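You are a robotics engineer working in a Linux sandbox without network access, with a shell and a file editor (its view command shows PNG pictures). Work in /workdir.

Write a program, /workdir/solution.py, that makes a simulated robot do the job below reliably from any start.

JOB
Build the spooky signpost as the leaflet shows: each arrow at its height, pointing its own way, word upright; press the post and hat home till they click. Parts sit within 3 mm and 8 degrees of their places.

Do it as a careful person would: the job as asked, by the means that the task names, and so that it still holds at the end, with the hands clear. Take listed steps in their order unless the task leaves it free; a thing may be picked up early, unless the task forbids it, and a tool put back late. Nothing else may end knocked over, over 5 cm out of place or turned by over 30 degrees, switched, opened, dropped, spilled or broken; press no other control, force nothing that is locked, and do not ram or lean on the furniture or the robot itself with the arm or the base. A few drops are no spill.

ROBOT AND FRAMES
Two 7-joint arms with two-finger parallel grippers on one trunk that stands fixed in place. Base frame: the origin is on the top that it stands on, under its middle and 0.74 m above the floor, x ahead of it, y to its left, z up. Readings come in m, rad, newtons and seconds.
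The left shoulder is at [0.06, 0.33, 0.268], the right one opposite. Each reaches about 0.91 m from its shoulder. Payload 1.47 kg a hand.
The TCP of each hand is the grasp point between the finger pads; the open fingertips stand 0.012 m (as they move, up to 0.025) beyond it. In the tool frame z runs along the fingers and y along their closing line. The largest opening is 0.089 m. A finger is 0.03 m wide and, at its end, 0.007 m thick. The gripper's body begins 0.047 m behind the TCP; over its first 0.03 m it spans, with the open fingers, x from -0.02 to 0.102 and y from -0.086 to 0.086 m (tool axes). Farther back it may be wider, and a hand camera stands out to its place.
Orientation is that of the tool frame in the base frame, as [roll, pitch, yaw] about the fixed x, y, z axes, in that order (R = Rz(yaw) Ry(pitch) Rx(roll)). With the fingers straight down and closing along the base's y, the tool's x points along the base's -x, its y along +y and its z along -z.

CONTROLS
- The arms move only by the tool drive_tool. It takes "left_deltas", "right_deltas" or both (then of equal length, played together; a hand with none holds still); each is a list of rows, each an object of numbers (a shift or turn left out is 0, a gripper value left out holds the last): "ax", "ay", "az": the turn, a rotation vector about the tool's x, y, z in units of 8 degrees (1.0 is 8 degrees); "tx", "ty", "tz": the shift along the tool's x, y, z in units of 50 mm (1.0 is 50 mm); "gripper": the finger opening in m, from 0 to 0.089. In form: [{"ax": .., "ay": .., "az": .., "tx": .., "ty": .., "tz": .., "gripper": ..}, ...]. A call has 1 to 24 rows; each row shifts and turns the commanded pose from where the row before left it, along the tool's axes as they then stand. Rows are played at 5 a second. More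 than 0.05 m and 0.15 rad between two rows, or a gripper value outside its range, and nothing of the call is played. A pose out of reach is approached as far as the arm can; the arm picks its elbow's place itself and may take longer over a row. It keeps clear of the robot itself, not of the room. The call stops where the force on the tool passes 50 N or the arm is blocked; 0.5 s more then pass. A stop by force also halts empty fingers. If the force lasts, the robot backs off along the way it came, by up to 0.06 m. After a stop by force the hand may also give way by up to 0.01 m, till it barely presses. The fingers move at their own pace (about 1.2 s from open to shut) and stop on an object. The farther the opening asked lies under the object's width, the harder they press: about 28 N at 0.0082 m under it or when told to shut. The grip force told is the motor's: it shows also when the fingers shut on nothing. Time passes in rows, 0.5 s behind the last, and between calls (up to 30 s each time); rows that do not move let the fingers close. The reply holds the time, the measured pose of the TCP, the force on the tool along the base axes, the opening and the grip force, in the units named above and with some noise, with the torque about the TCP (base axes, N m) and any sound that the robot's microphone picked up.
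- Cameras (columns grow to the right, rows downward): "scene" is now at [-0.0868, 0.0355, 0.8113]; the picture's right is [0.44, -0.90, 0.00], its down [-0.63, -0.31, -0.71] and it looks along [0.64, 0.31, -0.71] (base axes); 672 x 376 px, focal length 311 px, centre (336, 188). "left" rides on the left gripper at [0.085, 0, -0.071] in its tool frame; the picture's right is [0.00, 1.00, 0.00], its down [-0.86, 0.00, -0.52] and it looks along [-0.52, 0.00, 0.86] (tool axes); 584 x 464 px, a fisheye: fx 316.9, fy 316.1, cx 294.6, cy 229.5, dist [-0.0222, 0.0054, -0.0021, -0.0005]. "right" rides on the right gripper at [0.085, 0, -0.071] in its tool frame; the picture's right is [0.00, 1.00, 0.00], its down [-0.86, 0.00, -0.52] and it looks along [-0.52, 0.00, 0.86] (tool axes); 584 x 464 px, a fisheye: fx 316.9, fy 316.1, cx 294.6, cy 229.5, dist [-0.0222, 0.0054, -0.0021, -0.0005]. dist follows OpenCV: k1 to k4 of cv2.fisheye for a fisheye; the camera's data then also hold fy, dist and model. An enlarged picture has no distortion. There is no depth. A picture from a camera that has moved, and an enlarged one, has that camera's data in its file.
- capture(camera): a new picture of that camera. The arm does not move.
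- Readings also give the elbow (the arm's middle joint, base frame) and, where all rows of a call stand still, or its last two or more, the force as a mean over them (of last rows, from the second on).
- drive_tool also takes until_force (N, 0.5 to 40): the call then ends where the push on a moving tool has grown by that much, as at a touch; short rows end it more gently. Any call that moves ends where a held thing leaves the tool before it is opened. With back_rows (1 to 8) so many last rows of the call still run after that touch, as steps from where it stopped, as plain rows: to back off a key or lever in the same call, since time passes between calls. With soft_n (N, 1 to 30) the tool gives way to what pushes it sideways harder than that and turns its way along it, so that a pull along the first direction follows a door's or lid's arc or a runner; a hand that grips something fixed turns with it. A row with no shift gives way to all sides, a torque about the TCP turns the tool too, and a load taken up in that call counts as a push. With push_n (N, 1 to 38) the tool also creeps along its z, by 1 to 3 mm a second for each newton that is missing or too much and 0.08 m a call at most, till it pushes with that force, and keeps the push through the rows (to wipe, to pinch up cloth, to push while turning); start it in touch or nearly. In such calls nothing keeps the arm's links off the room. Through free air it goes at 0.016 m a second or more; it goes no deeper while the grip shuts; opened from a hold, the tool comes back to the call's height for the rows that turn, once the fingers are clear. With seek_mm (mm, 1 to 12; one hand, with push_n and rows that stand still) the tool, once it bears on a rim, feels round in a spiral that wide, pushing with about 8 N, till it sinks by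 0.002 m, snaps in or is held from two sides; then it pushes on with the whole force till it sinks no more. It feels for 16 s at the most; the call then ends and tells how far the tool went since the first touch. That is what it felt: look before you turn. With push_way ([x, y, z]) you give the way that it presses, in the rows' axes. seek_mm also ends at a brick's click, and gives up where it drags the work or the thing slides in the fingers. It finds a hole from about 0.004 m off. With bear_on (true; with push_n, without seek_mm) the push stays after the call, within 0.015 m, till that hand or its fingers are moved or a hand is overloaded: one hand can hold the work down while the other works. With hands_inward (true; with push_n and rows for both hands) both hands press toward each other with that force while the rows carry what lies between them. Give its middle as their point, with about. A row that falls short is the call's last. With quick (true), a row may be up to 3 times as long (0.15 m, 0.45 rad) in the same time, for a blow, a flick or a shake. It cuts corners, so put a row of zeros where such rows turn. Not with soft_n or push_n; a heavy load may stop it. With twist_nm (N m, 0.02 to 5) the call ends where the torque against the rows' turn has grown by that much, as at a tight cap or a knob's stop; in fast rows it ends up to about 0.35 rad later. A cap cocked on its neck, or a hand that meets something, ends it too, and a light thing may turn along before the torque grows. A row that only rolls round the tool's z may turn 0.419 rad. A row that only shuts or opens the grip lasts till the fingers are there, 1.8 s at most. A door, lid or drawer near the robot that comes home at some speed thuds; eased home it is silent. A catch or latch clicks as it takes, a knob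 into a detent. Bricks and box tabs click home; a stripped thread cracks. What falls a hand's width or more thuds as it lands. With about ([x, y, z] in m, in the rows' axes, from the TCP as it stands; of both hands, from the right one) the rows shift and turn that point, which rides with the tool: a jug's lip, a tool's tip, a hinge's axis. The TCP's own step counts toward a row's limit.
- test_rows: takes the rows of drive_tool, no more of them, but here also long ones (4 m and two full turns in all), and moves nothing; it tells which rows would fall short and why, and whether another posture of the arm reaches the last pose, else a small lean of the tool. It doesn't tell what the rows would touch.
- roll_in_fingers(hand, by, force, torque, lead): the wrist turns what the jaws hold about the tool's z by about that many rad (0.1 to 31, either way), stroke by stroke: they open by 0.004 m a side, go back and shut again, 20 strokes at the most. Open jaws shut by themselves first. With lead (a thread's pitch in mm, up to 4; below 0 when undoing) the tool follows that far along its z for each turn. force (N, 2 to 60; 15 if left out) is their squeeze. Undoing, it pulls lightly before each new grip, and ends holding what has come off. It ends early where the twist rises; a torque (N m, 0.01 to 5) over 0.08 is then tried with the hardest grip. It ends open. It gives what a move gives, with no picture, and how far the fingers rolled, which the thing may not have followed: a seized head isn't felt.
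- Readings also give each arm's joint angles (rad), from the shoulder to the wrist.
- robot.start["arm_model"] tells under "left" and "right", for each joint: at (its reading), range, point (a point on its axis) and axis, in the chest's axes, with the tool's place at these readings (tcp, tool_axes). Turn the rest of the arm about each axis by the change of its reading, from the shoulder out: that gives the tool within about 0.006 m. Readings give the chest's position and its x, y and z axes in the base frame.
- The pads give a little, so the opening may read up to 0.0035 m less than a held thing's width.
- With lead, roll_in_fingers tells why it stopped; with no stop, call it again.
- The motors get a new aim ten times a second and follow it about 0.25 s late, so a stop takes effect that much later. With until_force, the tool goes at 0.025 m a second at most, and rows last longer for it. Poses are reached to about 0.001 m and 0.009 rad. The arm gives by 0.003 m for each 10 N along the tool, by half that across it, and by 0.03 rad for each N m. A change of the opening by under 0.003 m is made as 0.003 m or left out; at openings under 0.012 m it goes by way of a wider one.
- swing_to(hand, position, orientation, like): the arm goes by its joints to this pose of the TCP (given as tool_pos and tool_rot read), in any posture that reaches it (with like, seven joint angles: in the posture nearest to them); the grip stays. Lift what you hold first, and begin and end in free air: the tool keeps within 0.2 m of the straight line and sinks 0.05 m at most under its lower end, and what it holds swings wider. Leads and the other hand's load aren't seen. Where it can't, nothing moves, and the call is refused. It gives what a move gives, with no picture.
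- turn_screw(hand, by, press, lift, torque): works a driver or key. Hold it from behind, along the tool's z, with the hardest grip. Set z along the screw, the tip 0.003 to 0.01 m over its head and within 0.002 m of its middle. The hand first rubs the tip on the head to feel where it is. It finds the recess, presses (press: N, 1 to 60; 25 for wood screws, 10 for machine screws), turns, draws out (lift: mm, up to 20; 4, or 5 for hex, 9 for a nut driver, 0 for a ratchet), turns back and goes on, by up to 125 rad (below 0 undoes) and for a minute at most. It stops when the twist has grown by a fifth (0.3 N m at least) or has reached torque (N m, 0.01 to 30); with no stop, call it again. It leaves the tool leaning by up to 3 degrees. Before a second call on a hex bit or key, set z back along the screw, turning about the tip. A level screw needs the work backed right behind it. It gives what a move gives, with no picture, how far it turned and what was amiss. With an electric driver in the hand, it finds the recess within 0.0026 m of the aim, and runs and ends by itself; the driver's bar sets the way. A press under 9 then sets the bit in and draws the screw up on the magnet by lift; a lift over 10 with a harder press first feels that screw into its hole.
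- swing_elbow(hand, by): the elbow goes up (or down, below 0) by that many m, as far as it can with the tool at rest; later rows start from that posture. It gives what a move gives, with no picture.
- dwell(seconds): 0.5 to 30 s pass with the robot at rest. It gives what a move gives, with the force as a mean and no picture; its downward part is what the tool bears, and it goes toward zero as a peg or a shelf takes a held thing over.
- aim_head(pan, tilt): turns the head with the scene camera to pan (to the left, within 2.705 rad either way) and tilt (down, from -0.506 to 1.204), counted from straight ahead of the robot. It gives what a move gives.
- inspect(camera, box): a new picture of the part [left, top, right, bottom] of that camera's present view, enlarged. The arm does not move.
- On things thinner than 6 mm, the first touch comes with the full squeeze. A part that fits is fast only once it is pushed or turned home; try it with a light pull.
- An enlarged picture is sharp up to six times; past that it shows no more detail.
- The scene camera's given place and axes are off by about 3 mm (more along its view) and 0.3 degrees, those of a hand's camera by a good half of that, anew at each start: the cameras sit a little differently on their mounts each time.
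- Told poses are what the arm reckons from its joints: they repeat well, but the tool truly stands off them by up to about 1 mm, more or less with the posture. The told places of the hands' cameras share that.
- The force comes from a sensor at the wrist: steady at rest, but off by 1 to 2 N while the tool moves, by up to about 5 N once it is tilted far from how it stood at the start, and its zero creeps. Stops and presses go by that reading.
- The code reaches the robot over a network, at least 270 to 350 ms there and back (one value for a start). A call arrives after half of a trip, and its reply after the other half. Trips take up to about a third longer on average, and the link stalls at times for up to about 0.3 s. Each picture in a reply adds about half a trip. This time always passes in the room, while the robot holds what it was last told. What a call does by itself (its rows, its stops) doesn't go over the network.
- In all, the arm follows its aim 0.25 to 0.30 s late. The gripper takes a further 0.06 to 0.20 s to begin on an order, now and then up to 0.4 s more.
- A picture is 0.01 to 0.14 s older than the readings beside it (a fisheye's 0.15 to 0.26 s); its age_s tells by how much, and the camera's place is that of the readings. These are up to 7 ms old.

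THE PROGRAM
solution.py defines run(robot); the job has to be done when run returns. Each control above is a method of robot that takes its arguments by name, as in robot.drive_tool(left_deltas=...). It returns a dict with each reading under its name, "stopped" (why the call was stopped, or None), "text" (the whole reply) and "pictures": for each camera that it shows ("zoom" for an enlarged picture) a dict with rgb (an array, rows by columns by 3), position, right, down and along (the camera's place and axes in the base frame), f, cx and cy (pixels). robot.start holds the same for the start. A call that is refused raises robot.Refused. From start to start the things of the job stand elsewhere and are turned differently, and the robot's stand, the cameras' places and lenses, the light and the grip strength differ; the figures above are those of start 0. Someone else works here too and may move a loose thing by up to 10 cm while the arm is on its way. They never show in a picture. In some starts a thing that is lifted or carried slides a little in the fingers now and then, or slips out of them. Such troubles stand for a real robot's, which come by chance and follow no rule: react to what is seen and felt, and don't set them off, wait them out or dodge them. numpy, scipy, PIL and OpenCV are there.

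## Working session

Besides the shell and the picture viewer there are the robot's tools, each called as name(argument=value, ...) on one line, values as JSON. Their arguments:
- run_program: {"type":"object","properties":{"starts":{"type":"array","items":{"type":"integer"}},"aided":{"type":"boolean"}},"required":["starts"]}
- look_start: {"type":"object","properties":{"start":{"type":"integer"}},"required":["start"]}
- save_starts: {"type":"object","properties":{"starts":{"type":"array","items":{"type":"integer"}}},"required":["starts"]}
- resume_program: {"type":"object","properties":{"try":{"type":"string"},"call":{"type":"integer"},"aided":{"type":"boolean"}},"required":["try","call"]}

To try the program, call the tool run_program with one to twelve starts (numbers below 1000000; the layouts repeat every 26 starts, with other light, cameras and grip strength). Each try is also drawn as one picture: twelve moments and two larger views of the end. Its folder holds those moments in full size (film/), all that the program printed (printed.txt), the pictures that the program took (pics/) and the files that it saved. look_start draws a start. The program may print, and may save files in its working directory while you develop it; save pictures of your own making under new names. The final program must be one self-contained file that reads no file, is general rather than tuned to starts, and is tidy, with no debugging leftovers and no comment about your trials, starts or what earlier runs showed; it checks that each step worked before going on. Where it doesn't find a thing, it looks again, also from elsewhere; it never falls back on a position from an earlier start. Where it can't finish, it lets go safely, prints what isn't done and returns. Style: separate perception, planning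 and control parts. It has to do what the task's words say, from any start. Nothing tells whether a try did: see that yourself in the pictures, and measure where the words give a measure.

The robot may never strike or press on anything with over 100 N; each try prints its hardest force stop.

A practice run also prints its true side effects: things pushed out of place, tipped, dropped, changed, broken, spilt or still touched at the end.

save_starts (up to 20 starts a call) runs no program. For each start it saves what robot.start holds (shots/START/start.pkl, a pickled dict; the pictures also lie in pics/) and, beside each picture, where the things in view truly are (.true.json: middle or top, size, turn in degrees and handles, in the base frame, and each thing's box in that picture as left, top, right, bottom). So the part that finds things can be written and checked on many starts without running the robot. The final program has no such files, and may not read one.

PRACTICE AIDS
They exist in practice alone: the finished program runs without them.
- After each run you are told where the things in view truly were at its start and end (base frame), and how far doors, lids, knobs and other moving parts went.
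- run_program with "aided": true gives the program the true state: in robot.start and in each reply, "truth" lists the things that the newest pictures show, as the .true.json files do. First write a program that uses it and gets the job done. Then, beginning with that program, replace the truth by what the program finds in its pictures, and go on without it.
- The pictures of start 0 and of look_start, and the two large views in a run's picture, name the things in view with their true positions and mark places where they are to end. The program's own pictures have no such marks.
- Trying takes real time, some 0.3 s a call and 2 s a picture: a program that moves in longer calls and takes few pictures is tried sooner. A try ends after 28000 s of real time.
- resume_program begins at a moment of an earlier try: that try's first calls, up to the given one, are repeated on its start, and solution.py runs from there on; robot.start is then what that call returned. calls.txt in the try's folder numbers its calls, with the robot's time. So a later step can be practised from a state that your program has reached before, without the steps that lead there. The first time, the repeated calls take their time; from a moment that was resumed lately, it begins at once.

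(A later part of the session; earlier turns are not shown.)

```bash
cd /workdir && cat src/30_camera.py src/40_survey.py
```

```text
# ====================================================================================== perception

class Picture:
    """A picture with its camera's pose (x right, y down, z along the view), the hand as it stood and what it held."""

    def __init__(self, rgb, camera, lens, tool=None, opening=0.0, load=()):
        self.rgb, self.camera, self.lens, self.tool, self.opening, self.load = rgb, camera, lens, tool, opening, load
        self._slopes, self._fields = None, {}

    @property
    def eye(self):
        return self.camera[:3, 3]

    def project(self, points):
        local = apply(inverse(self.camera), points)
        flat = local[..., :2] / np.maximum(local[..., 2:], 1e-4)
        if 'dist' in self.lens:
            radius = np.linalg.norm(flat, axis=-1, keepdims=True) + 1e-12
            off_axis = np.arctan(radius)
            flat = flat / radius * off_axis * np.polyval([*self.lens['dist'][::-1], 1], off_axis ** 2)
        return flat * (self.lens['f'], self.lens.get('fy', self.lens['f'])) + (self.lens['cx'], self.lens['cy'])

    def on_level(self, pixel, height):
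        """Where the ray through a pixel of an undistorted picture has this height."""
        flat = (np.asarray(pixel, float) - (self.lens['cx'], self.lens['cy'])) / self.lens['f']
        ray = self.camera[:3, :3] @ (*flat, 1)
        return self.eye + ray * (height - self.eye[2]) / ray[2]

    def scale(self, point):
        """Pixels to the metre at a point."""
        return self.lens['f'] / max(apply(inverse(self.camera), point)[2], 0.02)

    def inside(self, pixels, border=3):
        height, width = self.rgb.shape[:2]
        return np.all((pixels >= border) & (pixels < (width - border, height - border)), -1)

    def slopes(self):
        """Each colour's slope to the right and downward, in units of the picture's grain."""
        if self._slopes is None:
            tone = cv2.GaussianBlur(np.sqrt(self.rgb.astype(np.float32) + 6), (0, 0), 1.1)
            right, down = cv2.Sobel(tone, -1, 1, 0) / 8, cv2.Sobel(tone, -1, 0, 1) / 8
            size = np.sqrt(np.sum(right ** 2 + down ** 2, 2))
            grain = max(np.percentile(size[size > 0], 35), 0.012)
            self._slopes = right / grain, down / grain
        return self._slopes

    def edge_field(self, blur):
        """Strength times cosine and sine of twice the edges' direction, spread over so many pixels."""
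        if blur not in self._fields:
            right, down = self.slopes()
            xx, yy, xy = np.sum(right * right, 2), np.sum(down * down, 2), np.sum(right * down, 2)
            weight = 1 / (xx + yy + 36)
            self._fields[blur] = [cv2.GaussianBlur(part * weight, (0, 0), blur) for part in (xx - yy, 2 * xy)]
        return self._fields[blur]


@dataclass
class Fit:
    """A part's pose as fitted, with the share of its edges that the pictures confirm."""
    pose: np.ndarray
    score: float = 0.0


def sample(image, pixels):
    pixels = np.asarray(pixels, np.float32)
    return cv2.remap(image, pixels[..., 0], pixels[..., 1], cv2.INTER_LINEAR, borderMode=cv2.BORDER_REPLICATE)


def behind_shape(points, eye, shape, place):
    """Which points the shape hides from the eye."""
    back = inverse(place)
    points, eye = apply(back, points), apply(back, eye)
    quads = shape.quads[np.sum(shape.normals * (eye - shape.quads[:, 0]), 1) > 0] - eye
    normals = np.cross(quads[:, 2] - quads[:, 0], quads[:, 3] - quads[:, 1])
    fences = np.cross(quads, np.roll(quads, -1, 1))
    rays = points - eye
    within = np.all((rays @ fences.reshape(-1, 3).T).reshape(len(rays), -1, 4) <= 1e-14, 2)
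    share = np.sum(normals * quads[:, 0], 1) / np.minimum(rays @ normals.T, -1e-15)
    return np.any(within & (share < 1 - 0.4 * MM / np.linalg.norm(rays, axis=1, keepdims=True)), 1)


def behind_hand(points, picture):
    """Which points the fingers or the gripper's body hide."""
    if picture.tool is None:
        return np.zeros(len(points), bool)
    back = inverse(picture.tool)
    eye = apply(back, picture.eye)
    rays = (apply(back, points) - eye)[:, None] + 1e-12
    boxes = hand_boxes(picture.opening)[:BOXES_IN_VIEW]
    first, second = (boxes[:, 0] - 0.6 * MM - eye) / rays, (boxes[:, 1] + 0.6 * MM - eye) / rays
    enter, leave = np.minimum(first, second).max(2), np.maximum(first, second).min(2)
    return np.any((enter < leave) & (enter > 0) & (enter < 1), 1)


def visible(points, picture, things):
    """Which points the picture shows, with the hand and these (shape, pose) things in the way."""
    shown = picture.inside(picture.project(points)) & ~behind_hand(points, picture)
    for shape, place in [*things, *picture.load]:
        if shown.any():
            shown[shown] = ~behind_shape(points[shown], picture.eye, shape, place)
    return shown


def outline(picture, shape, place, others=(), most=260):
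    """Points (in the shape's frame) on the edges that the picture should show, their pixels and their normals."""
    toward = apply(inverse(place), picture.eye) - shape.edge_points
    left, right = np.sum(toward * shape.left_normals, 1) > 0, np.sum(toward * shape.right_normals, 1) > 0
    chosen = np.flatnonzero((left != right) | (left & right & shape.creased))
    chosen = chosen[picture.inside(picture.project(apply(place, shape.edge_points[chosen])))]
    if len(chosen) > most:
        chosen = chosen[np.linspace(0, len(chosen) - 1, most).astype(int)]
    chosen = chosen[visible(apply(place, shape.edge_points[chosen]), picture, [(shape, place), *others])]
    points = shape.edge_points[chosen]
    pixels = picture.project(apply(place, points))
    way = picture.project(apply(place, points + shape.edge_ways[chosen] * MM)) - pixels
    clear = np.linalg.norm(way, axis=1) > 0.3 * MM * picture.scale(apply(place, shape.middle))
    return points[clear], pixels[clear], unit(way[clear, ::-1] * (1, -1))


def find_edges(picture, pixels, normals, span):
    """For each pixel, how far along its normal the likeliest edge lies, and how clear (0 to 1) it is."""
    steps = np.arange(-math.ceil(span) - 1, math.ceil(span) + 1.1, 0.5 if span < 8 else 1.0)
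    line = pixels[:, None] + steps[:, None] * normals[:, None]
    sideways = (normals[:, ::-1] * (1, -1))[:, None]
    right, down = (sum(sample(slope, line + k * sideways) for k in (-2, 0, 2)) / 3 for slope in picture.slopes())
    across = np.linalg.norm(right * normals[:, None, :1] + down * normals[:, None, 1:], axis=2)
    along = np.linalg.norm(right * sideways[..., :1] + down * sideways[..., 1:], axis=2)
    before, size, after = across[:, :-2], across[:, 1:-1], across[:, 2:]
    peaks = (size >= before) & (size > after) & (size > 1.5 * along[:, 1:-1])
    best = np.argmax(peaks * size ** 2 / (size ** 2 + 25) * size ** 0.25 * np.exp(-(steps[1:-1] / span) ** 2), 1)
    before, size, after, peak = (a[np.arange(len(best)), best] for a in (before, size, after, peaks))
    nudge = np.clip((before - after) / np.minimum(2 * (before - 2 * size + after), -1e-9), -0.5, 0.5)
    return steps[1:-1][best] + nudge * (steps[1] - steps[0]), peak * size ** 4 / (size ** 4 + 2.5 ** 4)


def edge_terms(picture, shape, place, others, span):
    """A function of (part's pose, camera's pose) that gives the weighted misfits to the edges found."""
    points, pixels, normals = outline(picture, shape, place, others)
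    if len(points) == 0:
        return lambda part, camera: np.zeros(0), np.zeros(0)
    offsets, clearness = find_edges(picture, pixels, normals, span)
    found = pixels + offsets[:, None] * normals

    def misfit(part, camera):
        return np.sum((picture.project(apply(picture.camera @ inverse(camera) @ part, points)) - found) * normals, 1)
    return misfit, clearness


def robust_step(misfit, weights, loose, centre, span):
    """The parameters that best cancel the misfits; outliers count little, and a prior draws them to centre."""
    count = len(loose)
    base = misfit(np.zeros(count))
    slopes = np.column_stack([(misfit(np.eye(count)[k] * 1e-5) - base) / 1e-5 for k in range(count)])
    prior, step = np.diag(1 / np.square(loose)), np.zeros(count)
    for width in (span, span / 2, span / 3, span / 4):
        left = base + slopes @ step
        width = max(width, 0.6)
        trust = weights / (1 + (left / width) ** 2) ** 2 / (2 * width) ** 2
        step = np.linalg.solve(slopes.T @ (slopes * trust[:, None]) + prior, prior @ centre - slopes.T @ (base * trust))
    return step


def nudged(place, pivot, step):
    return shifted(turned(place, step[3:6], pivot), step[:3])


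def agreement(pictures, shape, place, others=()):
    """The share of the shape's edges that the pictures show where they should be."""
    hits = []
    for picture in pictures:
        _, pixels, normals = outline(picture, shape, place, others)
        if len(pixels):
            allowed = max(1.2, shape.rough * picture.scale(apply(place, shape.middle)))
            offsets, clearness = find_edges(picture, pixels, normals, 1.5 * allowed)
            hits += list(clearness * np.exp(-(offsets / allowed) ** 4))
    return float(np.sum(hits) / max(len(hits), 30))


def refine(pictures, shape, place, loose, others=(), spans=(7, 5, 3.5, 2.2, 1.5, 1.5), anchor=None):
    """Moves a pose till the shape's edges lie on those in the pictures.

    loose tells how far it may stray from the anchor, along and about the base axes. Spans count in the shape's roughness.
    """
    anchor = place if anchor is None else anchor
    for span in spans:
        pivot = apply(place, shape.middle)
        pixels = max(2.0, span * shape.rough * pictures[-1].scale(pivot))
        terms = [edge_terms(picture, shape, place, others, pixels) for picture in pictures]
        centre = np.r_[apply(anchor, shape.middle) - pivot, place[:3, :3] @ turn_between(place, anchor)]

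        def misfit(step):
            moved = nudged(place, pivot, step)
            return np.concatenate([term(moved, picture.camera) for (term, _), picture in zip(terms, pictures)])
        step = robust_step(misfit, np.concatenate([weights for _, weights in terms]), loose, centre, pixels)
        if shape.round:
            step[3:] -= (step[3:] @ place[:3, 2]) * place[:3, 2]
        place = nudged(place, pivot, step)
    return Fit(place, agreement(pictures, shape, place, others))


def slide(picture, shape, place, reach, others=()):
    """Shifts a pose sideways by up to reach, to where its outline matches best."""
    _, pixels, normals = outline(picture, shape, place, others, most=120)
    if len(pixels) < 12:
        return Fit(place, -1.0)
    middle = apply(place, shape.middle)
    scale = picture.scale(middle)
    stride = blur = max(1, round(2.3 * shape.rough * scale), math.ceil(reach * scale / 85))
    steps = np.arange(-int(reach * scale / stride), int(reach * scale / stride) + 1) * stride
    shifts = np.stack(np.meshgrid(steps, steps), -1).reshape(-1, 2)
    cosine, sine = (sample(part, pixels[:, None] + shifts) for part in picture.edge_field(blur))
    match = ((normals[:, 0] ** 2 - normals[:, 1] ** 2) @ cosine + (2 * normals[:, 0] * normals[:, 1]) @ sine)
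    best = np.argmax(match)
    moved = picture.on_level(picture.project(middle) + shifts[best], middle[2])
    return Fit(shifted(place, moved - middle), float(match[best] / max(len(pixels), 30)))


def best_fit(fits):
    return max(fits, key=lambda fit: fit.score)


def likeliest(picture, shape, guesses, reach, others, count):
    """So many of the guessed poses as match best when shifted by up to reach."""
    starts = sorted((slide(picture, shape, guess, reach, others) for guess in guesses), key=lambda fit: -fit.score)
    return [start.pose for start in starts[:count]]


def locate(picture, shape, guesses, reach, loose, others=(), tries=3):
    """The best fit that starts from one of the guessed poses, shifted by up to reach."""
    starts = likeliest(picture, shape, guesses, reach, others, tries)
    return best_fit(refine([picture], shape, start, loose, others) for start in starts)


def from_above(pictures, place, low, high, sharpness=1500):
    """Pictures from one viewpoint merged into one that looks straight down on a rectangle in a pose's frame.

    Later pictures cover earlier ones and take over the first one's exposure. Sharpness is in pixels to the metre.
    """
    last = pictures[-1]
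    eye = apply(inverse(place), last.eye)
    lens = {'f': sharpness * eye[2], 'cx': (eye[0] - low[0]) * sharpness, 'cy': (high[1] - eye[1]) * sharpness}
    xs, ys = np.meshgrid(np.arange(low[0], high[0], 1 / sharpness), np.arange(high[1], low[1], -1 / sharpness))
    points = apply(place, np.stack([xs, ys, np.zeros_like(xs)], -1))
    first = merged = sample(pictures[0].rgb, pictures[0].project(points)).astype(np.float32)
    for picture in pictures[1:]:
        pixels = picture.project(points)
        share = np.clip(np.minimum(pixels, np.array(picture.rgb.shape[1::-1]) - pixels).min(-1) / 25 - 0.1, 0, 1)
        if share.max() == 1:
            tile = sample(picture.rgb, pixels).astype(np.float32)
            tile *= np.median((first[share == 1] + 1) / (tile[share == 1] + 1), 0)
            merged = merged + (tile - merged) * share[..., None]
    camera = frame(last.eye, place[:3, 0], -Z)
    return Picture(merged.clip(0, 255).astype(np.uint8), camera, lens, last.tool, last.opening, last.load)


def silhouette(picture, things):
    """A mask of the pixels that these (shape, pose) things cover."""
    mask = np.zeros(picture.rgb.shape[:2], np.uint8)
    for shape, place in things:
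        for quad in picture.project(apply(place, shape.quads)):
            cv2.fillConvexPoly(mask, np.round(quad.clip(-9999, 9999)).astype(np.int32), 1)
    return mask > 0


# How far a fitted pose may stray from its guess, along and about the base axes.
SHIFTED = np.array([0.01, 0.01, 1e-5, 1e-4, 1e-4, 0.01])
FLAT = np.array([0.01, 0.01, 1e-4, 1e-3, 1e-3, 0.2])
LYING = np.array([0.01, 0.01, 2e-4, 0.03, 0.03, 0.2])
FREE = np.array([0.01, 0.01, 0.003, 0.2, 0.2, 0.2])
THREADED = np.array([4e-4, 4e-4, 0.005, 0.05, 0.05, 0.05])
SURE, CLEAR = 0.5, 0.8


def plainer(plain, other):
    """The plain fit, unless the other one is clearly better."""
    return other if other.score > plain.score + 0.04 else plain


def locate_lying(picture, scene, shape, guesses, reach, others, enough=CLEAR):
    """The best fit of a part that lies as guessed or, if that does not fit well enough, aslant."""
    starts = likeliest(picture, shape, guesses, reach, others, 4)
    fit = best_fit(refine([picture], shape, start, LYING, others) for start in starts)
    if fit.score > enough:
        return fit
    leanings = [fit.pose] + [leaning for start in (fit.pose, *starts[:2]) for leaning in scene.leanings(shape, start)]
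    return plainer(fit, locate(picture, shape, leanings, 7 * MM, FREE, others, tries=5))


def seen_spins(kind):
    """Turns about a part's axis that may change its looks but not its fitting."""
    return tipped(0, 15, 30, axis=Z) if kind is PUMPKINS else tipped(0)


def locate_loose(picture, scene, part):
    """The best fit of a loose part near where it was last seen, in whichever way it rests."""
    kind, others = part.kind, scene.things(part)
    fit = locate_lying(picture, scene, kind.shape, [part.pose @ spin for spin in seen_spins(kind)], 10 * MM, others)
    spot = apply(part.pose, kind.shape.middle)
    for rest in kind.rests:
        if fit.score < 0.7:
            guesses = [scene.resting(kind.shape, pose(turn=Z * turn) @ rest, spot) for turn in kind.headings(rest)]
            fit = plainer(fit, locate_lying(picture, scene, kind.shape, guesses, 14 * MM, others))
    return plainer(fit, refine([picture], kind.shape, fit.pose, FREE, others))


def locate_again(earlier, picture, shape, place, others):
    """The pose that fits a new picture as well as an earlier one; None if the part is no longer there."""
    alone = locate(picture, shape, [place], 7 * MM, FREE, others)
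    if alone.score < SURE:
        return None
    both = plainer(refine([earlier, picture], shape, place, LYING, others),
                   refine([earlier, picture], shape, alone.pose, FREE, others))
    return both.pose if np.linalg.norm(apply(both.pose - alone.pose, shape.middle)) < 3 * MM else alone.pose


def locate_held(picture, shape, expected, others=()):
    """A held part's pose in the tool frame; it may have slid or turned between the pads."""
    back = inverse(picture.tool)
    view = Picture(picture.rgb, back @ picture.camera, picture.lens, np.eye(4), picture.opening)
    others = [(other, back @ place) for other, place in others]
    firm = refine([view], shape, expected, np.array([0.5 * MM, 0.3 * MM, 0.2 * MM, 0.01, 0.01, 0.01]), others)
    pivot = Z * (fingertip(picture.opening) - 8 * MM)
    turns = (0, -4, 4, -8, 8) if firm.score > 0.7 else np.arange(-45, 46, 1.5 if shape.long else 5)
    guesses = [shifted(turned(expected, Y * turn * DEG, pivot), Z * depth * MM)
               for turn in turns for depth in ((0,) if firm.score > 0.7 else (0, 5))]
    loose = np.array([5 * MM, 0.5 * MM, 4 * MM, 0.05, 0.2, 0.03])
    return plainer(firm, locate(view, shape, guesses, 10 * MM, loose, others, tries=4))


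def finger_offset(picture):
    """How far the middle between the fingers lies off the tool's axis, by their mirror symmetry."""
    ys, zs = np.meshgrid(np.arange(-300, 301) * 0.1 * MM, np.arange(-15, 20) * MM)
    faces = picture.project(apply(picture.tool, np.stack([np.full_like(ys, 16 * MM), ys, zs], -1)))
    slopes = np.tanh(sample(picture.slopes()[0], faces).mean(2) / 8)
    mirrored = sum(np.convolve(row, row)[540:661] for row in slopes)
    return (np.argmin(mirrored) - 60) * 0.05 * MM


def word_lead(picture, word, place):
    """By how much an arrow's word matches better upright than on its head; about 0 where it can't be read."""
    side = np.sign(apply(inverse(place), picture.eye)[1])
    xs, zs = np.meshgrid(42 - side * np.arange(-28, 28, 0.25), np.arange(20, 0, -0.25))
    face = apply(place, np.stack([xs, np.full_like(xs, side * 2.4), zs], -1) * MM)
    seen = cv2.GaussianBlur(np.log(sample(picture.rgb, picture.project(face)) + np.float32(5)).mean(2), (0, 0), 1.5)
    letters = cv2.putText(np.zeros((120, 600), np.uint8), word.text, (10, 95), cv2.FONT_HERSHEY_TRIPLEX, 3, 255, 3)
    left, top, width, height = cv2.boundingRect(letters)
    letters = cv2.resize(letters[top:top + height, left:left + width], (int(4 * word.width), int(4 * word.height)),
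                         interpolation=cv2.INTER_AREA)
    letters = cv2.GaussianBlur(np.pad(letters, 4).astype(np.float32), (0, 0), 2) * (-1 if word.dark else 1)
    upright, inverted = (cv2.matchTemplate(seen, way, cv2.TM_CCOEFF_NORMED).max() for way in (letters, cv2.flip(letters, -1)))
    return upright - inverted if max(upright, inverted) > 0.45 else 0.0


def flipped(arrow):
    """The pose of an arrow turned over, which leaves its outline as it is."""
    return arrow @ turned(np.eye(4), X * math.pi, ARROW.middle)


def find_board(picture):
    """The mat with its leaflet, wherever it lies under the camera."""
    below = pose(picture.eye * (1, 1, 0))
    view = from_above([picture], below, (-0.5, -0.5), (0.5, 0.5), sharpness=600)
    starts = likeliest(view, BOARD, [below @ turn for turn in tipped(*range(0, 360, 4), axis=Z)], 0.3, (), 8)
    return locate(view, BOARD, starts, 0.02, FLAT * (9, 9, 1, 1, 1, 1), tries=8)


def calibrate(pictures, base, others):
    """The error of the camera's mount and the base's pose that fit pictures of the base from several sides."""
    told, error = [picture.camera for picture in pictures], np.zeros(6)
    loose = np.r_[[2 * MM] * 3, [0.2 * DEG] * 3, FLAT]
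    for span in (4, 2.5, 1.5, 1, 0.6, 0.4, 0.3, 0.3):
        pixels = max(2.0, span * MM * pictures[0].scale(base[:3, 3]))
        terms = [edge_terms(picture, BASE, base, others, pixels) for picture in pictures]

        def misfit(step):
            mount, moved = pose(*(error + step[:6]).reshape(2, 3)), nudged(base, base[:3, 3], step[6:])
            return np.concatenate([term(moved, camera @ mount) for (term, _), camera in zip(terms, told)])
        step = robust_step(misfit, np.concatenate([w for _, w in terms]), loose, np.r_[-error, np.zeros(6)], pixels)
        error, base = error + step[:6], nudged(base, base[:3, 3], step[6:])
        for picture, camera in zip(pictures, told):
            picture.camera = camera @ pose(*error.reshape(2, 3))
    return pose(*error.reshape(2, 3)), Fit(base, min(agreement([picture], BASE, base, others) for picture in pictures))


# Logarithms of red over green and of blue over green, their leeway, and the least and most brightness; the mat is 0.
COLOURS = {'green': (-0.45, -0.55, 0.3, -1.4, 0.6), 'purple': (0.4, 0.7, 0.35, -1.4, 0.6),
           'orange': (0.62, -0.55, 0.29, -1.4, 0.6), 'yellow': (0.22, -1.05, 0.35, -1.4, 0.6),
           'tan': (0.23, -0.2, 0.16, -0.8, 1.0), 'white': (0.09, -0.02, 0.1, 0.15, 1.2),
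           'black': (0.06, 0.07, 0.13, -3.0, -0.5), 'brown': (0.34, -0.24, 0.16, -2.2, -0.45),
           'moss': (-0.11, -0.19, 0.1, -1.4, -0.1)}


class Survey:
    """A picture from above, squared with the board, in which things are found by colour and told by their edges."""

    def __init__(self, picture, scene):
        self.picture, self.scene = picture, scene
        self.scale = picture.scale(scene.board[:3, 3])
        tone = np.log(cv2.GaussianBlur(picture.rgb.astype(np.float32), (0, 0), 0.8) + 4)
        mat = apply(scene.board, np.stack(np.meshgrid(np.linspace(-0.22, 0.22, 40), np.linspace(-0.19, 0.11, 40), MAT_TOP),
                                          -1).reshape(-1, 3))
        tone -= np.median(sample(tone, picture.project(mat[visible(mat, picture, [])])[None])[0], 0)
        self.on_table = silhouette(picture, [(TABLE, ROOM)])
        self.red, self.blue, self.brightness = tone[..., 0] - tone[..., 1], tone[..., 2] - tone[..., 1], tone.mean(2)

    def likeness(self, colour):
        red, blue, leeway, darkest, brightest = COLOURS[colour]
        near = np.exp(-(((self.red - red) ** 2 + (self.blue - blue) ** 2) / leeway ** 2) ** 2)
        return (near * (self.brightness > darkest) * (self.brightness < brightest) * self.on_table).astype(np.float32)

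    def seeds(self, colour, shape, known):
        """The peaks and pixels of the likeliest patches of a colour that no known thing but the base covers."""
        sizes = np.sort(shape.high - shape.low) * self.scale
        covered = silhouette(self.picture, [thing for thing in [*known, *self.picture.load] if thing[0] is not BASE])
        weight = self.likeness(colour) * (cv2.dilate(covered.astype(np.uint8), np.ones((5, 5))) == 0)
        if colour == 'tan':
            wall = cv2.getStructuringElement(cv2.MORPH_ELLIPSE, (int(12 * MM * self.scale) | 1,) * 2)
            weight *= np.clip(2.5 * cv2.morphologyEx(self.brightness, cv2.MORPH_TOPHAT, wall) - 0.2, 0, 1)
        smooth = cv2.GaussianBlur(weight, (0, 0), 1.5 * MM * self.scale)
        _, patches, facts, _ = cv2.connectedComponentsWithStats((smooth > 0.2).astype(np.uint8))
        weight *= (patches > 0) & (facts[patches, cv2.CC_STAT_AREA] < (3 * sizes[1] * sizes[2] if shape.long else np.inf))
        heap = cv2.GaussianBlur(weight, (0, 0), sizes[1] / 3)
        while heap.max() > 0.03:
            peak = cv2.minMaxLoc(heap)[3]
            pixels = np.argwhere(weight > 0)
            patch = patches == patches[tuple(pixels[np.argmin(np.linalg.norm(pixels - peak[::-1], axis=1))])]
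            yield np.array(peak, float), np.argwhere(patch)[:, ::-1]
            if shape.long:
                heap = cv2.GaussianBlur(np.multiply(weight, ~patch, out=weight), (0, 0), sizes[1] / 3)
            else:
                cv2.circle(heap, peak, int(0.9 * sizes[1]), 0, -1)

    def guesses(self, kind, rest, peak, pixels):
        """Poses in one way of resting that could give this patch."""
        extent = np.ptp(apply(rest, kind.shape.cloud), axis=0)
        height = self.scene.ground(self.picture.on_level(peak, BASE_TOP)) + extent[2] / 2
        spot, turns = self.picture.on_level(peak, height), kind.headings(rest)
        if extent[0] > 0.08:
            middle, sides, slope = cv2.minAreaRect(pixels.astype(np.float32))
            slope = slope * DEG + (sides[1] > sides[0]) * math.pi / 2
            spot = self.picture.on_level(middle, height)
            way = self.picture.on_level(np.add(middle, (math.cos(slope), math.sin(slope))), height) - spot
            turns = math.atan2(way[1], way[0]) + np.add.outer((0, 180), np.arange(-12, 13, 4)).ravel() * DEG
        return [self.scene.resting(kind.shape, pose(turn=Z * turn) @ rest, spot) for turn in turns]

    def find(self, kind, colour, known, count=1):
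        """Fits of up to so many things of a kind and colour, apart from the known things."""
        shape, likeness, fits = kind.shape, self.likeness(colour), []
        for peak, pixels in itertools.islice(self.seeds(colour, shape, known), count + 5):
            fit = Fit(None, -1)
            for rest in kind.rests:
                if fit.score < 0.7:
                    guesses = self.guesses(kind, rest, peak, pixels)
                    other = locate_lying(self.picture, self.scene, shape, guesses, 10 * MM, known, enough=0.7)
                    fit = best_fit([fit, Fit(other.pose, other.score * (1 if rest is kind.rests[0] else 0.9))])
            covered = silhouette(self.picture, [(shape, fit.pose)])
            fit.score *= min(1, 2.5 * likeness[covered].sum() / max(covered.sum(), 1))
            fit.score *= self.picture.inside(self.picture.project(apply(fit.pose, shape.cloud))).mean()
            if fit.score > 0.4:
                fits.append(fit)
            if len(distinct([fit for fit in fits if fit.score > 0.58], shape)) == count:
                break
        return distinct(fits, shape)[:count]

    def note_signpost(self):
        """Finds the base with what has been fitted to it, where it was or else by its colour."""
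        scene, fittings = self.scene, [(BOARD_FITTINGS, self.scene.board)]
        if scene.base is None:
            scene.base = next((level(fit.pose, MAT_TOP) for fit in self.find(BASES, 'moss', fittings)), None)
            return
        middle = apply(scene.base, Z * BASE_TOP)
        group = Group(scene.signpost(), middle)
        fit = locate(self.picture, group, [np.eye(4)], 10 * MM, FLAT, fittings)
        if fit.score < 0.6:
            guesses = [turned(np.eye(4), Z * turn * DEG, middle) for turn in range(-60, 61, 5)]
            fit = best_fit([fit, locate(self.picture, group, guesses, 0.12, FLAT, fittings, tries=6)])
        if fit.score > 0.45:
            scene.move_signpost(level(fit.pose, 0))

    def note_loose_parts(self):
        """Finds the parts that are still to be fitted; of like ones, the nearest to the base comes first."""
        scene = self.scene
        if scene.base is None:
            return
        known = [(BOARD_FITTINGS, scene.board), *scene.signpost()]
        loose = [part for part in scene.parts if not part.done and part is not scene.held]
        for kind, colour in dict.fromkeys((part.kind, part.colour) for part in loose):
            alike = [part for part in loose if part.colour == colour]
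            fits = []
            if kind is POSTS:
                fit = locate(self.picture, POST, [scene.board @ HOLDER], 6 * MM, LYING, known)
                fits = [fit] if fit.score > 0.4 else []
            fits = fits or self.find(kind, colour, known, len(alike))
            unseen = [Fit(part.pose) for part in alike if part.pose is not None
                      and visible(apply(part.pose, kind.shape.cloud[::20]), self.picture, known).mean() < 0.7]
            places = [fit.pose for fit in distinct(fits + unseen, kind.shape)[:len(alike)]]
            for part, place in itertools.zip_longest(alike, sorted(places, key=lambda place: distance(place, scene.base))):
                part.pose = place
            known += [(kind.shape, place) for place in places]


def distinct(fits, shape):
    """The fits, best first, without those that lie where a better one does."""
    kept = []
    for fit in sorted(fits, key=lambda fit: -fit.score):
        if all(np.linalg.norm(apply(fit.pose - other.pose, shape.middle)) > 15 * MM for other in kept):
            kept.append(fit)
    return kept
```

```bash
cd /workdir && cat src/50_space.py src/60_grips.py
```

```text
# ======================================================================================== planning

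class Trouble(Exception):
    """A step did not work out."""


class Slipped(Trouble):
    """The held part has left the fingers."""


class Hopeless(Trouble):
    """A step did not work out, and trying again would not help."""


UPPER_ARM, FOREARM, WRIST_OFFSET, WRIST_TO_TCP, ARM_RADIUS = 0.2977, 0.3512, 0.076, 0.247, 0.05
FOREARM_CRANK, ELBOW_HOUSING, WRIST_HOUSING = 12.75 * DEG, 0.09, 0.065
CAMERA_AT = np.array([0.085, 0, -0.071])


class Posture:
    """The arm for tool poses, with the elbow up: where elbow and wrist are and the wrist's three angles."""

    def __init__(self, tools):
        along = tools[..., :3, 2]
        self.tools, self.knuckle = tools, tools[..., :3, 3] - WRIST_TO_TCP * along
        forearm = self.knuckle - SHOULDER - UPPER_ARM * Z
        for _ in range(5):
            inward = unit(dot(forearm, along)[..., None] * along - forearm)
            self.wrist = self.knuckle + WRIST_OFFSET * inward
            span = np.linalg.norm(self.wrist - SHOULDER, axis=-1, keepdims=True)
            outward, self.left = (self.wrist - SHOULDER) / span, unit(np.cross(Z, self.wrist - SHOULDER))
            ahead = np.minimum((UPPER_ARM ** 2 - FOREARM ** 2 + span ** 2) / (2 * span), UPPER_ARM)
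            self.elbow = (SHOULDER + ahead * outward
                          + np.sqrt(np.maximum(UPPER_ARM ** 2 - ahead ** 2, 0)) * np.cross(outward, self.left))
            line = unit(self.wrist - self.elbow)
            forearm = math.cos(FOREARM_CRANK) * line + math.sin(FOREARM_CRANK) * np.cross(self.left, line)
        self.span, self.hinge = span[..., 0], unit(np.cross(forearm, along))
        self.twist = np.arctan2(-dot(along, self.left), dot(along, np.cross(self.left, forearm)))
        self.bend = np.arccos(np.clip(dot(forearm, along), -1, 1))
        self.roll = np.arctan2(-dot(inward, tools[..., :3, 1]), -dot(inward, tools[..., :3, 0]))

    def points(self):
        """Points along the arm's middle, with the housings that stand out to its left."""
        crank, forearm = (self.elbow + share * (self.wrist - self.elbow) for share in (0.4, 0.7))
        housing = ELBOW_HOUSING * self.left
        stops = [self.knuckle + 0.047 * self.tools[..., :3, 2], self.knuckle, self.wrist, self.wrist + WRIST_HOUSING * self.hinge,
                 forearm, crank, crank + housing, self.elbow + housing, self.elbow]
        return np.concatenate([np.linspace(a, b, 3, endpoint=False, axis=-2) for a, b in zip(stops, stops[1:])], -2)

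    def spares(self):
        """How far the arm is from each of its limits; 1 is ample. A wrist that is nearly straight is a limit too."""
        return np.stack([(UPPER_ARM + FOREARM - 0.008 - self.span) / 0.03, (self.span - 0.2) / 0.05,
                         (165 * DEG - np.abs(self.roll)) / (25 * DEG), (100 * DEG - np.abs(self.twist)) / (25 * DEG),
                         (130 * DEG - self.bend) / (20 * DEG), (self.bend - 22 * DEG) / (18 * DEG),
                         (wall_gap(self.elbow, self.left) - 0.025) / 0.04])


def wall_gap(elbow, left):
    """How far the elbow's housing is from the wall."""
    return WALL - apply(inverse(ROOM), elbow + ELBOW_HOUSING * left)[..., 1] - ARM_RADIUS


def strain(tools):
    """A cost that grows near the arm's limits and is infinite beyond them."""
    spares = Posture(tools).spares()
    return np.where(spares.min(0) < 0, np.inf, 2 * np.sum(np.maximum(1 - spares, 0) ** 2, 0))


def downward(position, heading, lean=(0, 0, 0)):
    """The tool pose that points down with its x axis along a heading, then turned by a rotation vector."""
    return pose(position, lean) @ frame((0, 0, 0), (math.cos(heading), math.sin(heading), 0), -Z)


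def heading_and_lean(tool):
    lean = swing(-Z, tool[:3, 2])
    x_axis = pose(turn=-lean)[:3, :3] @ tool[:3, 0]
    return math.atan2(x_axis[1], x_axis[0]), lean


def bearing(point):
    return math.atan2(point[1] - SHOULDER[1], point[0] - SHOULDER[0])


def tilt(tools):
    return np.arccos(np.clip(-tools[..., 2, 2], -1, 1))


def sweep(start, end, step=0.03):
    """Poses along a straight line, turning the way that keeps the last joint within its range."""
    (first, first_lean), (last, last_lean) = heading_and_lean(start), heading_and_lean(end)
    expected = Posture(end).roll - Posture(start).roll + bearing(end[:3, 3]) - bearing(start[:3, 3])
    turn = expected + wrap(last - first - expected)
    count = math.ceil(max(distance(start, end) / step, (abs(turn) + np.linalg.norm(last_lean - first_lean)) / 0.14, 1))
    return [downward(start[:3, 3] * (1 - s) + end[:3, 3] * s, first + turn * s, first_lean * (1 - s) + last_lean * s)
            for s in np.arange(1, count + 1) / count]


def sweep_through(stops, step):
    return [tool for a, b in zip(stops, stops[1:]) for tool in sweep(a, b, step)]


def backed(tool, length):
    return tool @ pose(-Z * length)


def box_corners(boxes):
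    return np.concatenate([boxes[:, picks, (0, 1, 2)] for picks in itertools.product((0, 1), repeat=3)])


def hand_gap(tool, opening, points):
    """How far the hand stays from these points."""
    local = apply(inverse(tool), points)
    local = local[np.all((local > (-0.08, -0.115, -0.2)) & (local < (0.135, 0.115, 0.05)), 1)]
    if len(local) == 0:
        return 0.025
    boxes = hand_boxes(opening)
    outside = np.maximum(boxes[:, None, 0] - local, local - boxes[:, None, 1]).clip(0)
    return min(0.025, math.sqrt(dot(outside, outside).min()))


def squeeze_cost(gap, least, ample):
    return np.inf if gap < least else 2 * max(0, (ample - gap) / (ample - least)) ** 2


class Space:
    """The room that the hand, what it holds and the arm have among the things, with one part left out."""

    def __init__(self, scene, without=None):
        self.scene, self.without = scene, without
        self.points = np.concatenate([[-Z]] + [apply(place, shape.cloud) for shape, place in scene.things(without)])
        self.tree = cKDTree(self.points)
        self.load = [apply(place, shape.cloud[::3]) for shape, place in scene.load(np.eye(4))]

    def above_ground(self, tools, opening):
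        corners = box_corners(hand_boxes(opening))
        corners = np.swapaxes(tools[..., :3, :3] @ corners.T, -1, -2) + tools[..., None, :3, 3]
        return np.min(corners[..., 2] - self.scene.ground(corners, border=4 * MM), -1)

    def arm_gap(self, tool):
        points = arm_line(tool)
        things = self.tree.query(points, distance_upper_bound=0.12)[0].min()
        return min(min(things, points[:, 2].min()) - ARM_RADIUS, self.wall_gap(points))

    def wall_gap(self, points):
        return WALL - apply(inverse(self.scene.board), points)[:, 1].max() - ARM_RADIUS

    def raised(self, tool, height):
        """The pose lifted to a height, and shifted if the arm would not reach it there or would come near the wall."""
        tool = shifted(tool, Z * max(0, height - tool[2, 3]))
        for _ in range(60):
            outward = posture(tool)[1] - SHOULDER
            if np.linalg.norm(outward) > UPPER_ARM + FOREARM - 0.01:
                tool = shifted(tool, -0.005 * unit(outward) * (1, 1, 0.2))
            elif self.wall_gap(arm_line(tool)) < 0.025:
                tool = shifted(tool, 0.005 * unit(outward * (1, 1, 0)))
            else:
                break
        return tool

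    def part_gap(self, points):
        return min(self.tree.query(points, distance_upper_bound=0.025)[0].min(), points[:, 2].min() - MAT_TOP)

    def gap(self, tool, opening):
        """The least distance of hand and arm from the things; the ground is not counted."""
        return min(hand_gap(tool, opening, self.points), self.arm_gap(tool))

    def free_gap(self, tool, opening):
        """The same in free air, with the ground and with what the hand holds."""
        return min(self.gap(tool, opening), self.above_ground(tool, opening),
                   *(self.part_gap(apply(tool, points)) for points in self.load))

    def courses(self, start, end):
        """Lists of stops from start to end, the better ones first; a load stays low for as long as it can."""
        if self.load and end[2, 3] > start[2, 3] + 0.05:
            way = (end - start)[:3, 3] * (1, 1, 0)
            for short, rise in itertools.product(np.arange(0.06, np.linalg.norm(way) - 0.02, 0.025), (0, 0.03)):
                low = shifted(end, start[:3, 3] - end[:3, 3] + way - short * unit(way) + Z * rise)
                if np.isfinite(strain(low)):
                    yield [start, shifted(start, Z * rise), low, self.raised(low, end[2, 3]), end]
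        yield [start, end]
        lowest = min(start[2, 3], end[2, 3])
        for height in np.arange(lowest + 0.02, max(lowest, 0.42) + 0.03, 0.04):
            yield [start, self.raised(start, height), self.raised(end, height), end]

    def route(self, start, end, opening):
        """Poses that lead from start to end through free air."""
        wanted = min(0.02, *(self.free_gap(tool, opening) - MM for tool in (start, end)))
        best, best_spare = None, -0.012
        for stops in self.courses(start, end):
            spare = np.inf
            for tool in stops[2:-1] + sweep_through(stops, 0.015):
                near_end = min(distance(tool, start), distance(tool, end))
                spare = min(spare, self.free_gap(tool, opening) - min(0.02, wanted + near_end / 8))
                if spare <= best_spare:
                    break
            if spare > best_spare:
                best, best_spare = stops, spare
            if spare >= 0:
                break
        if best is None:
            raise Trouble('there is no clear way')
        return sweep_through(best, 0.02 if self.load else 0.03)

    def viewpoint(self, point, slant, range_, near, opening, subject=None, face=None, used=(), heading=None):
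        """A tool pose whose camera sees a point from this range and this angle off the vertical.

        It is near the given pose or heading and unlike the used ones. Few of the subject's points are hidden from it,
        and it does not see a face with the given normal edge on.
        """
        things, best, least = self.scene.things(self.without), None, np.inf
        for turn, off_axis, farther in itertools.product(np.arange(24) * 15 * DEG, (30 * DEG, 12 * DEG), (1, 1.35)):
            tool = downward((0, 0, 0), turn) @ pose(turn=Y * (off_axis - slant))
            sight = np.array([-math.sin(off_axis), 0, math.cos(off_axis)])
            tool = shifted(tool, point - apply(tool, CAMERA_AT + sight * range_ * farther))
            cost = strain(tool) + 3 * (farther - 1) + abs(off_axis - slant)
            cost += (0.3 * abs(Posture(tool).roll - Posture(near).roll) if heading is None else 3 * abs(wrap(turn - heading)))
            cost += sum(4 * max(0, 1 - abs(wrap(turn - heading_and_lean(other)[0]))) for other in used)
            if face is not None:
                cost += 12 * max(0, 0.35 - abs(tool[:3, :3] @ sight @ face))
            if cost >= least or self.free_gap(tool, opening) < 0.018:
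                continue
            cost += squeeze_cost(self.arm_gap(tool), 0, 0.06)
            if subject is not None:
                cost += 5 * np.mean(np.any([behind_shape(subject, apply(tool, CAMERA_AT), *thing) for thing in things], 0))
            if cost < least:
                best, least = tool, cost
        if best is None:
            raise Trouble('there is no room to look')
        return best


HOVER, LIFT = 55 * MM, 10 * MM
SLIDE_COST = 1 / (25 * MM)


@dataclass
class Grip:
    """The tool's pose in a part's frame and the part's width there."""
    tool: np.ndarray
    width: float
    cost: float = 0.0


@dataclass
class Target:
    """Where a part may be let go: poses with their costs, the straight way down to them and the most it may slide."""
    poses: np.ndarray
    costs: np.ndarray
    entry: float
    slide: float = 0.0
    final: bool = False
    tilt_cost: float = 1.0


@dataclass
class Pick:
    """The part's pose, its grip, the tool's pose for it and the opening on the way there."""
    part: np.ndarray
    grip: Grip
    tool: np.ndarray
    opening: float


@dataclass
class Place:
    """The part's pose and how far above it the fingers let go."""
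    part: np.ndarray
    slide: float
    target: Target


def hand_view(tool, opening):
    """A stand-in for the picture that the hand would take."""
    return Picture(None, tool @ pose(CAMERA_AT), None, tool, opening)


@functools.cache
def grips_of(kind):
    """The grips whose pads cover enough of a pinch and leave the camera a view of the part's lower end."""
    grips = []
    socket = kind.shape.cloud[np.linalg.norm(kind.shape.cloud, axis=1) < 20 * MM][::10]
    for pinch, pitch in itertools.product(kind.pinches, np.arange(0, 360, 10) * DEG):
        approach = pose(turn=pinch.axis * pitch)[:3, :3] @ np.cross(pinch.axis, X)
        touched = np.array(list(itertools.product(np.linspace(-1, 1, 7), repeat=3))) * pinch.half_size
        for side in (1, -1)[:1 + kind.symmetry % 2]:
            centred = frame(np.array(pinch.middle) * MM, np.cross(side * pinch.axis, approach), approach)
            local = touched @ centred[:3, :3]
            for offset, inset in itertools.product((0, -6, 6, -10, 10, -12, 12), (1, 2.2, 3.4, 5.5, 8.3, 12, 18)):
                to_side, to_tip = 16 - np.abs(local[:, 0] + offset), inset - local[:, 2]
                share = np.mean((to_side > 0.5) & (to_tip > 0.5) & (to_side + to_tip > 3.5))
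                if share > 0.4:
                    tool = centred @ pose((-offset * MM, 0, inset * MM - fingertip(pinch.width * MM)))
                    cost = pinch.cost + 2 * (1 - share) + abs(offset) / 30 + 0.5 * max(0, 1 - inset / 12)
                    if behind_hand(socket, hand_view(tool, pinch.width * MM)).mean() < 0.5:
                        grips.append(Grip(tool, pinch.width * MM, cost))
    return grips


def seat_target(scene, part):
    poses = np.array([scene.goal(part) @ spin for spin in part.kind.spins])
    slide = 0 if part.clicks else max(0, part.entry - 16 * MM)
    return Target(poses, np.zeros(len(poses)), part.entry, slide, final=True, tilt_cost=3 if part.clicks else 0.7)


def layover_target(space, part):
    """Places on the freest spot of the mat."""
    scene = space.scene
    spots = apply(scene.board, [(u, v, 0.02) for u in np.arange(-0.17, 0.18, 0.02) for v in np.arange(-0.15, 0.03, 0.02)])
    room = np.minimum(space.tree.query(spots)[0], 0.1) - np.abs(np.linalg.norm(spots - SHOULDER, axis=1) - 0.53) / 6
    options = [(scene.resting(part.shape, heading @ turn, spots[np.argmax(room)]), cost)
               for turn, cost in part.kind.layovers for heading in tipped(*range(0, 360, 20), axis=Z)]
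    options = [(place, cost) for place, cost in options
               if space.tree.query(apply(place, part.shape.cloud))[0].min() > 6 * MM] or options
    return Target(np.array([place for place, _ in options]), np.array([cost for _, cost in options]), 15 * MM)


def pose_costs(space, tools, opening, tilt_cost=1.0):
    """What reach, tilt and the ground make of tool poses."""
    costs = np.full(tools.shape[:-2], np.inf)
    usable = tilt(tools) < 75 * DEG
    usable[usable] = space.above_ground(tools[usable], opening) > 1.3 * MM
    costs[usable] = strain(tools[usable]) + tilt_cost * (tilt(tools[usable]) / (30 * DEG)) ** 2
    return costs


def cheapest(bounds, judge, enough=0.4, below=np.inf):
    """The (cost, result) that is about the cheapest; judge(index, limit) never gives less than the index's bound."""
    best = (below, None)
    for index in np.argsort(bounds, kind='stable'):
        if bounds[index] + enough >= best[0]:
            break
        cost, result = judge(index, best[0])
        if cost < best[0]:
            best = (cost, result)
    return best if best[1] is not None else (np.inf, None)


def released(width):
    return width + 9 * MM


def plan_place(space, grip, target, below=np.inf):
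    """The cost and the best way of bringing a gripped part to a target."""
    tools = target.poses @ grip.tool
    bounds = target.costs + pose_costs(space, tools, grip.width, target.tilt_cost)
    opened = released(grip.width)
    slides = np.arange(0, target.slide + MM, 5 * MM)
    if target.slide:
        post = apply(target.poses[0], np.outer(np.linspace(0, target.entry, 40), Z))
        slides = list(itertools.dropwhile(
            lambda slide: hand_gap(shifted(tools[0], Z * slide), grip.width, post) < 10 * MM, slides))
    bounds += slides[0] * SLIDE_COST if len(slides) else np.inf

    def judge(index, limit):
        def above(height):
            return shifted(tools[index], Z * height)

        def gap_at(height):
            return min(hand_gap(above(height), opening, space.points) for opening in (grip.width, opened))

        slide = next((slide for slide in slides if bounds[index] + (slide - slides[0]) * SLIDE_COST < limit
                      and gap_at(slide) > (3 * MM if slide else MM)), None)
        if slide is None:
            return np.inf, None
        top = above(target.entry + 25 * MM)
        way = [gap_at(height) for height in np.arange(slide + 6 * MM, target.entry + 15 * MM, 12 * MM)]
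        way += [hand_gap(backed(above(slide), length * MM), opened, space.points) for length in (8, 20, 40)]
        cost = bounds[index] + (slide - slides[0]) * SLIDE_COST + strain(top) + squeeze_cost(min(way), 2.5 * MM, 5 * MM)
        cost += squeeze_cost(min(space.arm_gap(above(slide)), space.arm_gap(top)), 5 * MM, 30 * MM)
        return cost, Place(target.poses[index], slide, target)
    return cheapest(bounds, judge, below=below)


def lifted(tool, height):
    """The two poses by which a gripped part is taken away."""
    up = shifted(tool, Z * height)
    return up, backed(up, HOVER - LIFT)


def judge_pick(space, part, place, grip, tool, lift):
    """The cost of the room round a pick, and the pick."""
    own = apply(place, part.shape.cloud)
    if hand_gap(place @ grip.tool, grip.width + 3 * MM, own) < 0.9 * MM:
        return np.inf, None
    sideways = abs(math.sin(angle(tool[:3, 1], (place @ grip.tool)[:3, 1]))) * 40 * MM
    best = (np.inf, None)
    for room, cost in ((16 * MM, 0), (8 * MM, 0.8)):
        opening = grip.width + room + sideways
        gap = hand_gap(tool, opening, space.points)
        if gap < 2.5 * MM or best[0] <= cost or space.above_ground(tool, opening) < MM:
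            continue
        way = [backed(tool, length) for length in (0, 12 * MM, 30 * MM, HOVER)]
        if min(hand_gap(step, opening, own) for step in way) < 0.9 * MM:
            continue
        gap = min(gap, *(hand_gap(step, opening, space.points) for step in way[1:]),
                  *(hand_gap(step, grip.width, space.points) for step in lifted(tool, lift)))
        cost += squeeze_cost(gap, 2.5 * MM, 12 * MM)
        if cost < best[0]:
            best = (cost, Pick(place, grip, tool, opening))
    if best[1] is None:
        return best
    return best[0] + strain(backed(tool, HOVER)) + squeeze_cost(space.arm_gap(tool), 5 * MM, 30 * MM), best[1]


def plan_pick(space, part, target, lift, leans=(0,), near=None):
    """The best pick, if any, from which the part can be brought to the target.

    A lean tips the tool sideways to reach farther; near is a tool pose to stay close to.
    """
    grips = grips_of(part.kind)
    places = np.array([part.pose @ spin for spin in part.kind.spins for _ in leans])
    tips = np.array([turned(np.eye(4), X * lean * DEG, Z * 0.017) for _ in part.kind.spins for lean in leans])
    in_part = np.array([grip.tool for grip in grips])[:, None]
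    tools = places @ in_part @ tips
    pick_bounds, place_bounds = np.zeros(tools.shape[:2]), np.zeros(len(grips))
    for width in {grip.width for grip in grips}:
        these = np.array([grip.width == width for grip in grips])
        pick_bounds[these] = pose_costs(space, tools[these], width) + np.tile(np.abs(leans) / 8, part.kind.symmetry)
        these &= np.isfinite(pick_bounds).any(1)
        costs = pose_costs(space, target.poses @ in_part[these], width, target.tilt_cost)
        place_bounds[these] = np.min(costs + target.costs, 1)
    if near is not None:
        pick_bounds += 0.5 * np.linalg.norm(tools[..., :3, :3] - near[:3, :3], axis=(2, 3)).clip(0, 1.5)

    def judge(index, limit):
        grip = grips[index]
        limit -= grip.cost
        place_cost, _ = plan_place(space, grip, target, below=limit - pick_bounds[index].min())
        if place_cost == np.inf:
            return np.inf, None

        def judge_spin(spin, _):
            cost, pick = judge_pick(space, part, places[spin], grip, tools[index, spin], lift)
            return cost + pick_bounds[index, spin], pick
        pick_cost, pick = cheapest(pick_bounds[index], judge_spin, 0.2, limit - place_cost)
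        return grip.cost + pick_cost + place_cost, pick
    return cheapest(np.array([grip.cost for grip in grips]) + pick_bounds.min(1) + place_bounds, judge)[1]


def choose_pick(scene, part, near=None):
    """A pick that leads to the part's seat, else one that leads to a better place on the mat."""
    space, leans = Space(scene, part), (0, -10, 10, -20, 20, -30, 30)
    seat, lift = seat_target(scene, part), scene.lift(part)
    pick = plan_pick(space, part, seat, lift, near=near) or plan_pick(space, part, seat, lift, leans, near)
    pick = pick or plan_pick(space, part, layover_target(space, part), lift, leans, near)
    if pick is None:
        raise Trouble('there is no way to grip it')
    return pick


def plan_delivery(scene, to_seat):
    """The best way to the seat for the held part, if that is asked for and there is one, else to a place on the mat."""
    space = Space(scene)
    place = plan_place(space, scene.grip, seat_target(scene, scene.held))[1] if to_seat else None
    place = place or plan_place(space, scene.grip, layover_target(space, scene.held))[1]
    if place is None:
        raise Trouble('there is no way to put it down')
    return place


def standoff(scene, place):
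    """A tool pose near the start of the way down, from which the camera sees past the held part to where it goes."""
    space, width = Space(scene), scene.grip.width
    mouth = apply(place.part, [(x, y, place.target.entry - z) for x in (-6 * MM, 6 * MM) for y in (-6 * MM, 6 * MM)
                               for z in (0, 8 * MM)])

    def cost(tool):
        view = hand_view(tool, width)
        hidden = behind_hand(mouth, view) | behind_shape(mouth, view.eye, *scene.load(tool)[0])
        return 4 * hidden.mean() + strain(tool) + squeeze_cost(space.free_gap(tool, width), 6 * MM, 18 * MM)
    above = shifted(place.part @ scene.grip.tool, Z * (place.target.entry + 22 * MM))
    shifts = [np.zeros(3)] + [turn[:3, 0] * size * MM for turn in tipped(*range(0, 360, 45), axis=Z) for size in (15, 30)]
    return min((shifted(above, shift) for shift in shifts), key=lambda tool: cost(tool) + distance(tool, above) / 0.06)


def way_out(space, tool, opening):
    """Poses that take the open hand away from the things till there is room to open it wide."""
    path = []
    while len(path) < 40 and space.free_gap(tool, WIDE_OPEN) < 20 * MM:
        ways = (-tool[:3, 2], Z, unit(Z - tool[:3, 2]))
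        tool = max((shifted(tool, way * 8 * MM) for way in ways),
                   key=lambda step: min(hand_gap(step, opening, space.points), 3 * MM))
        path.append(tool)
    return path
```

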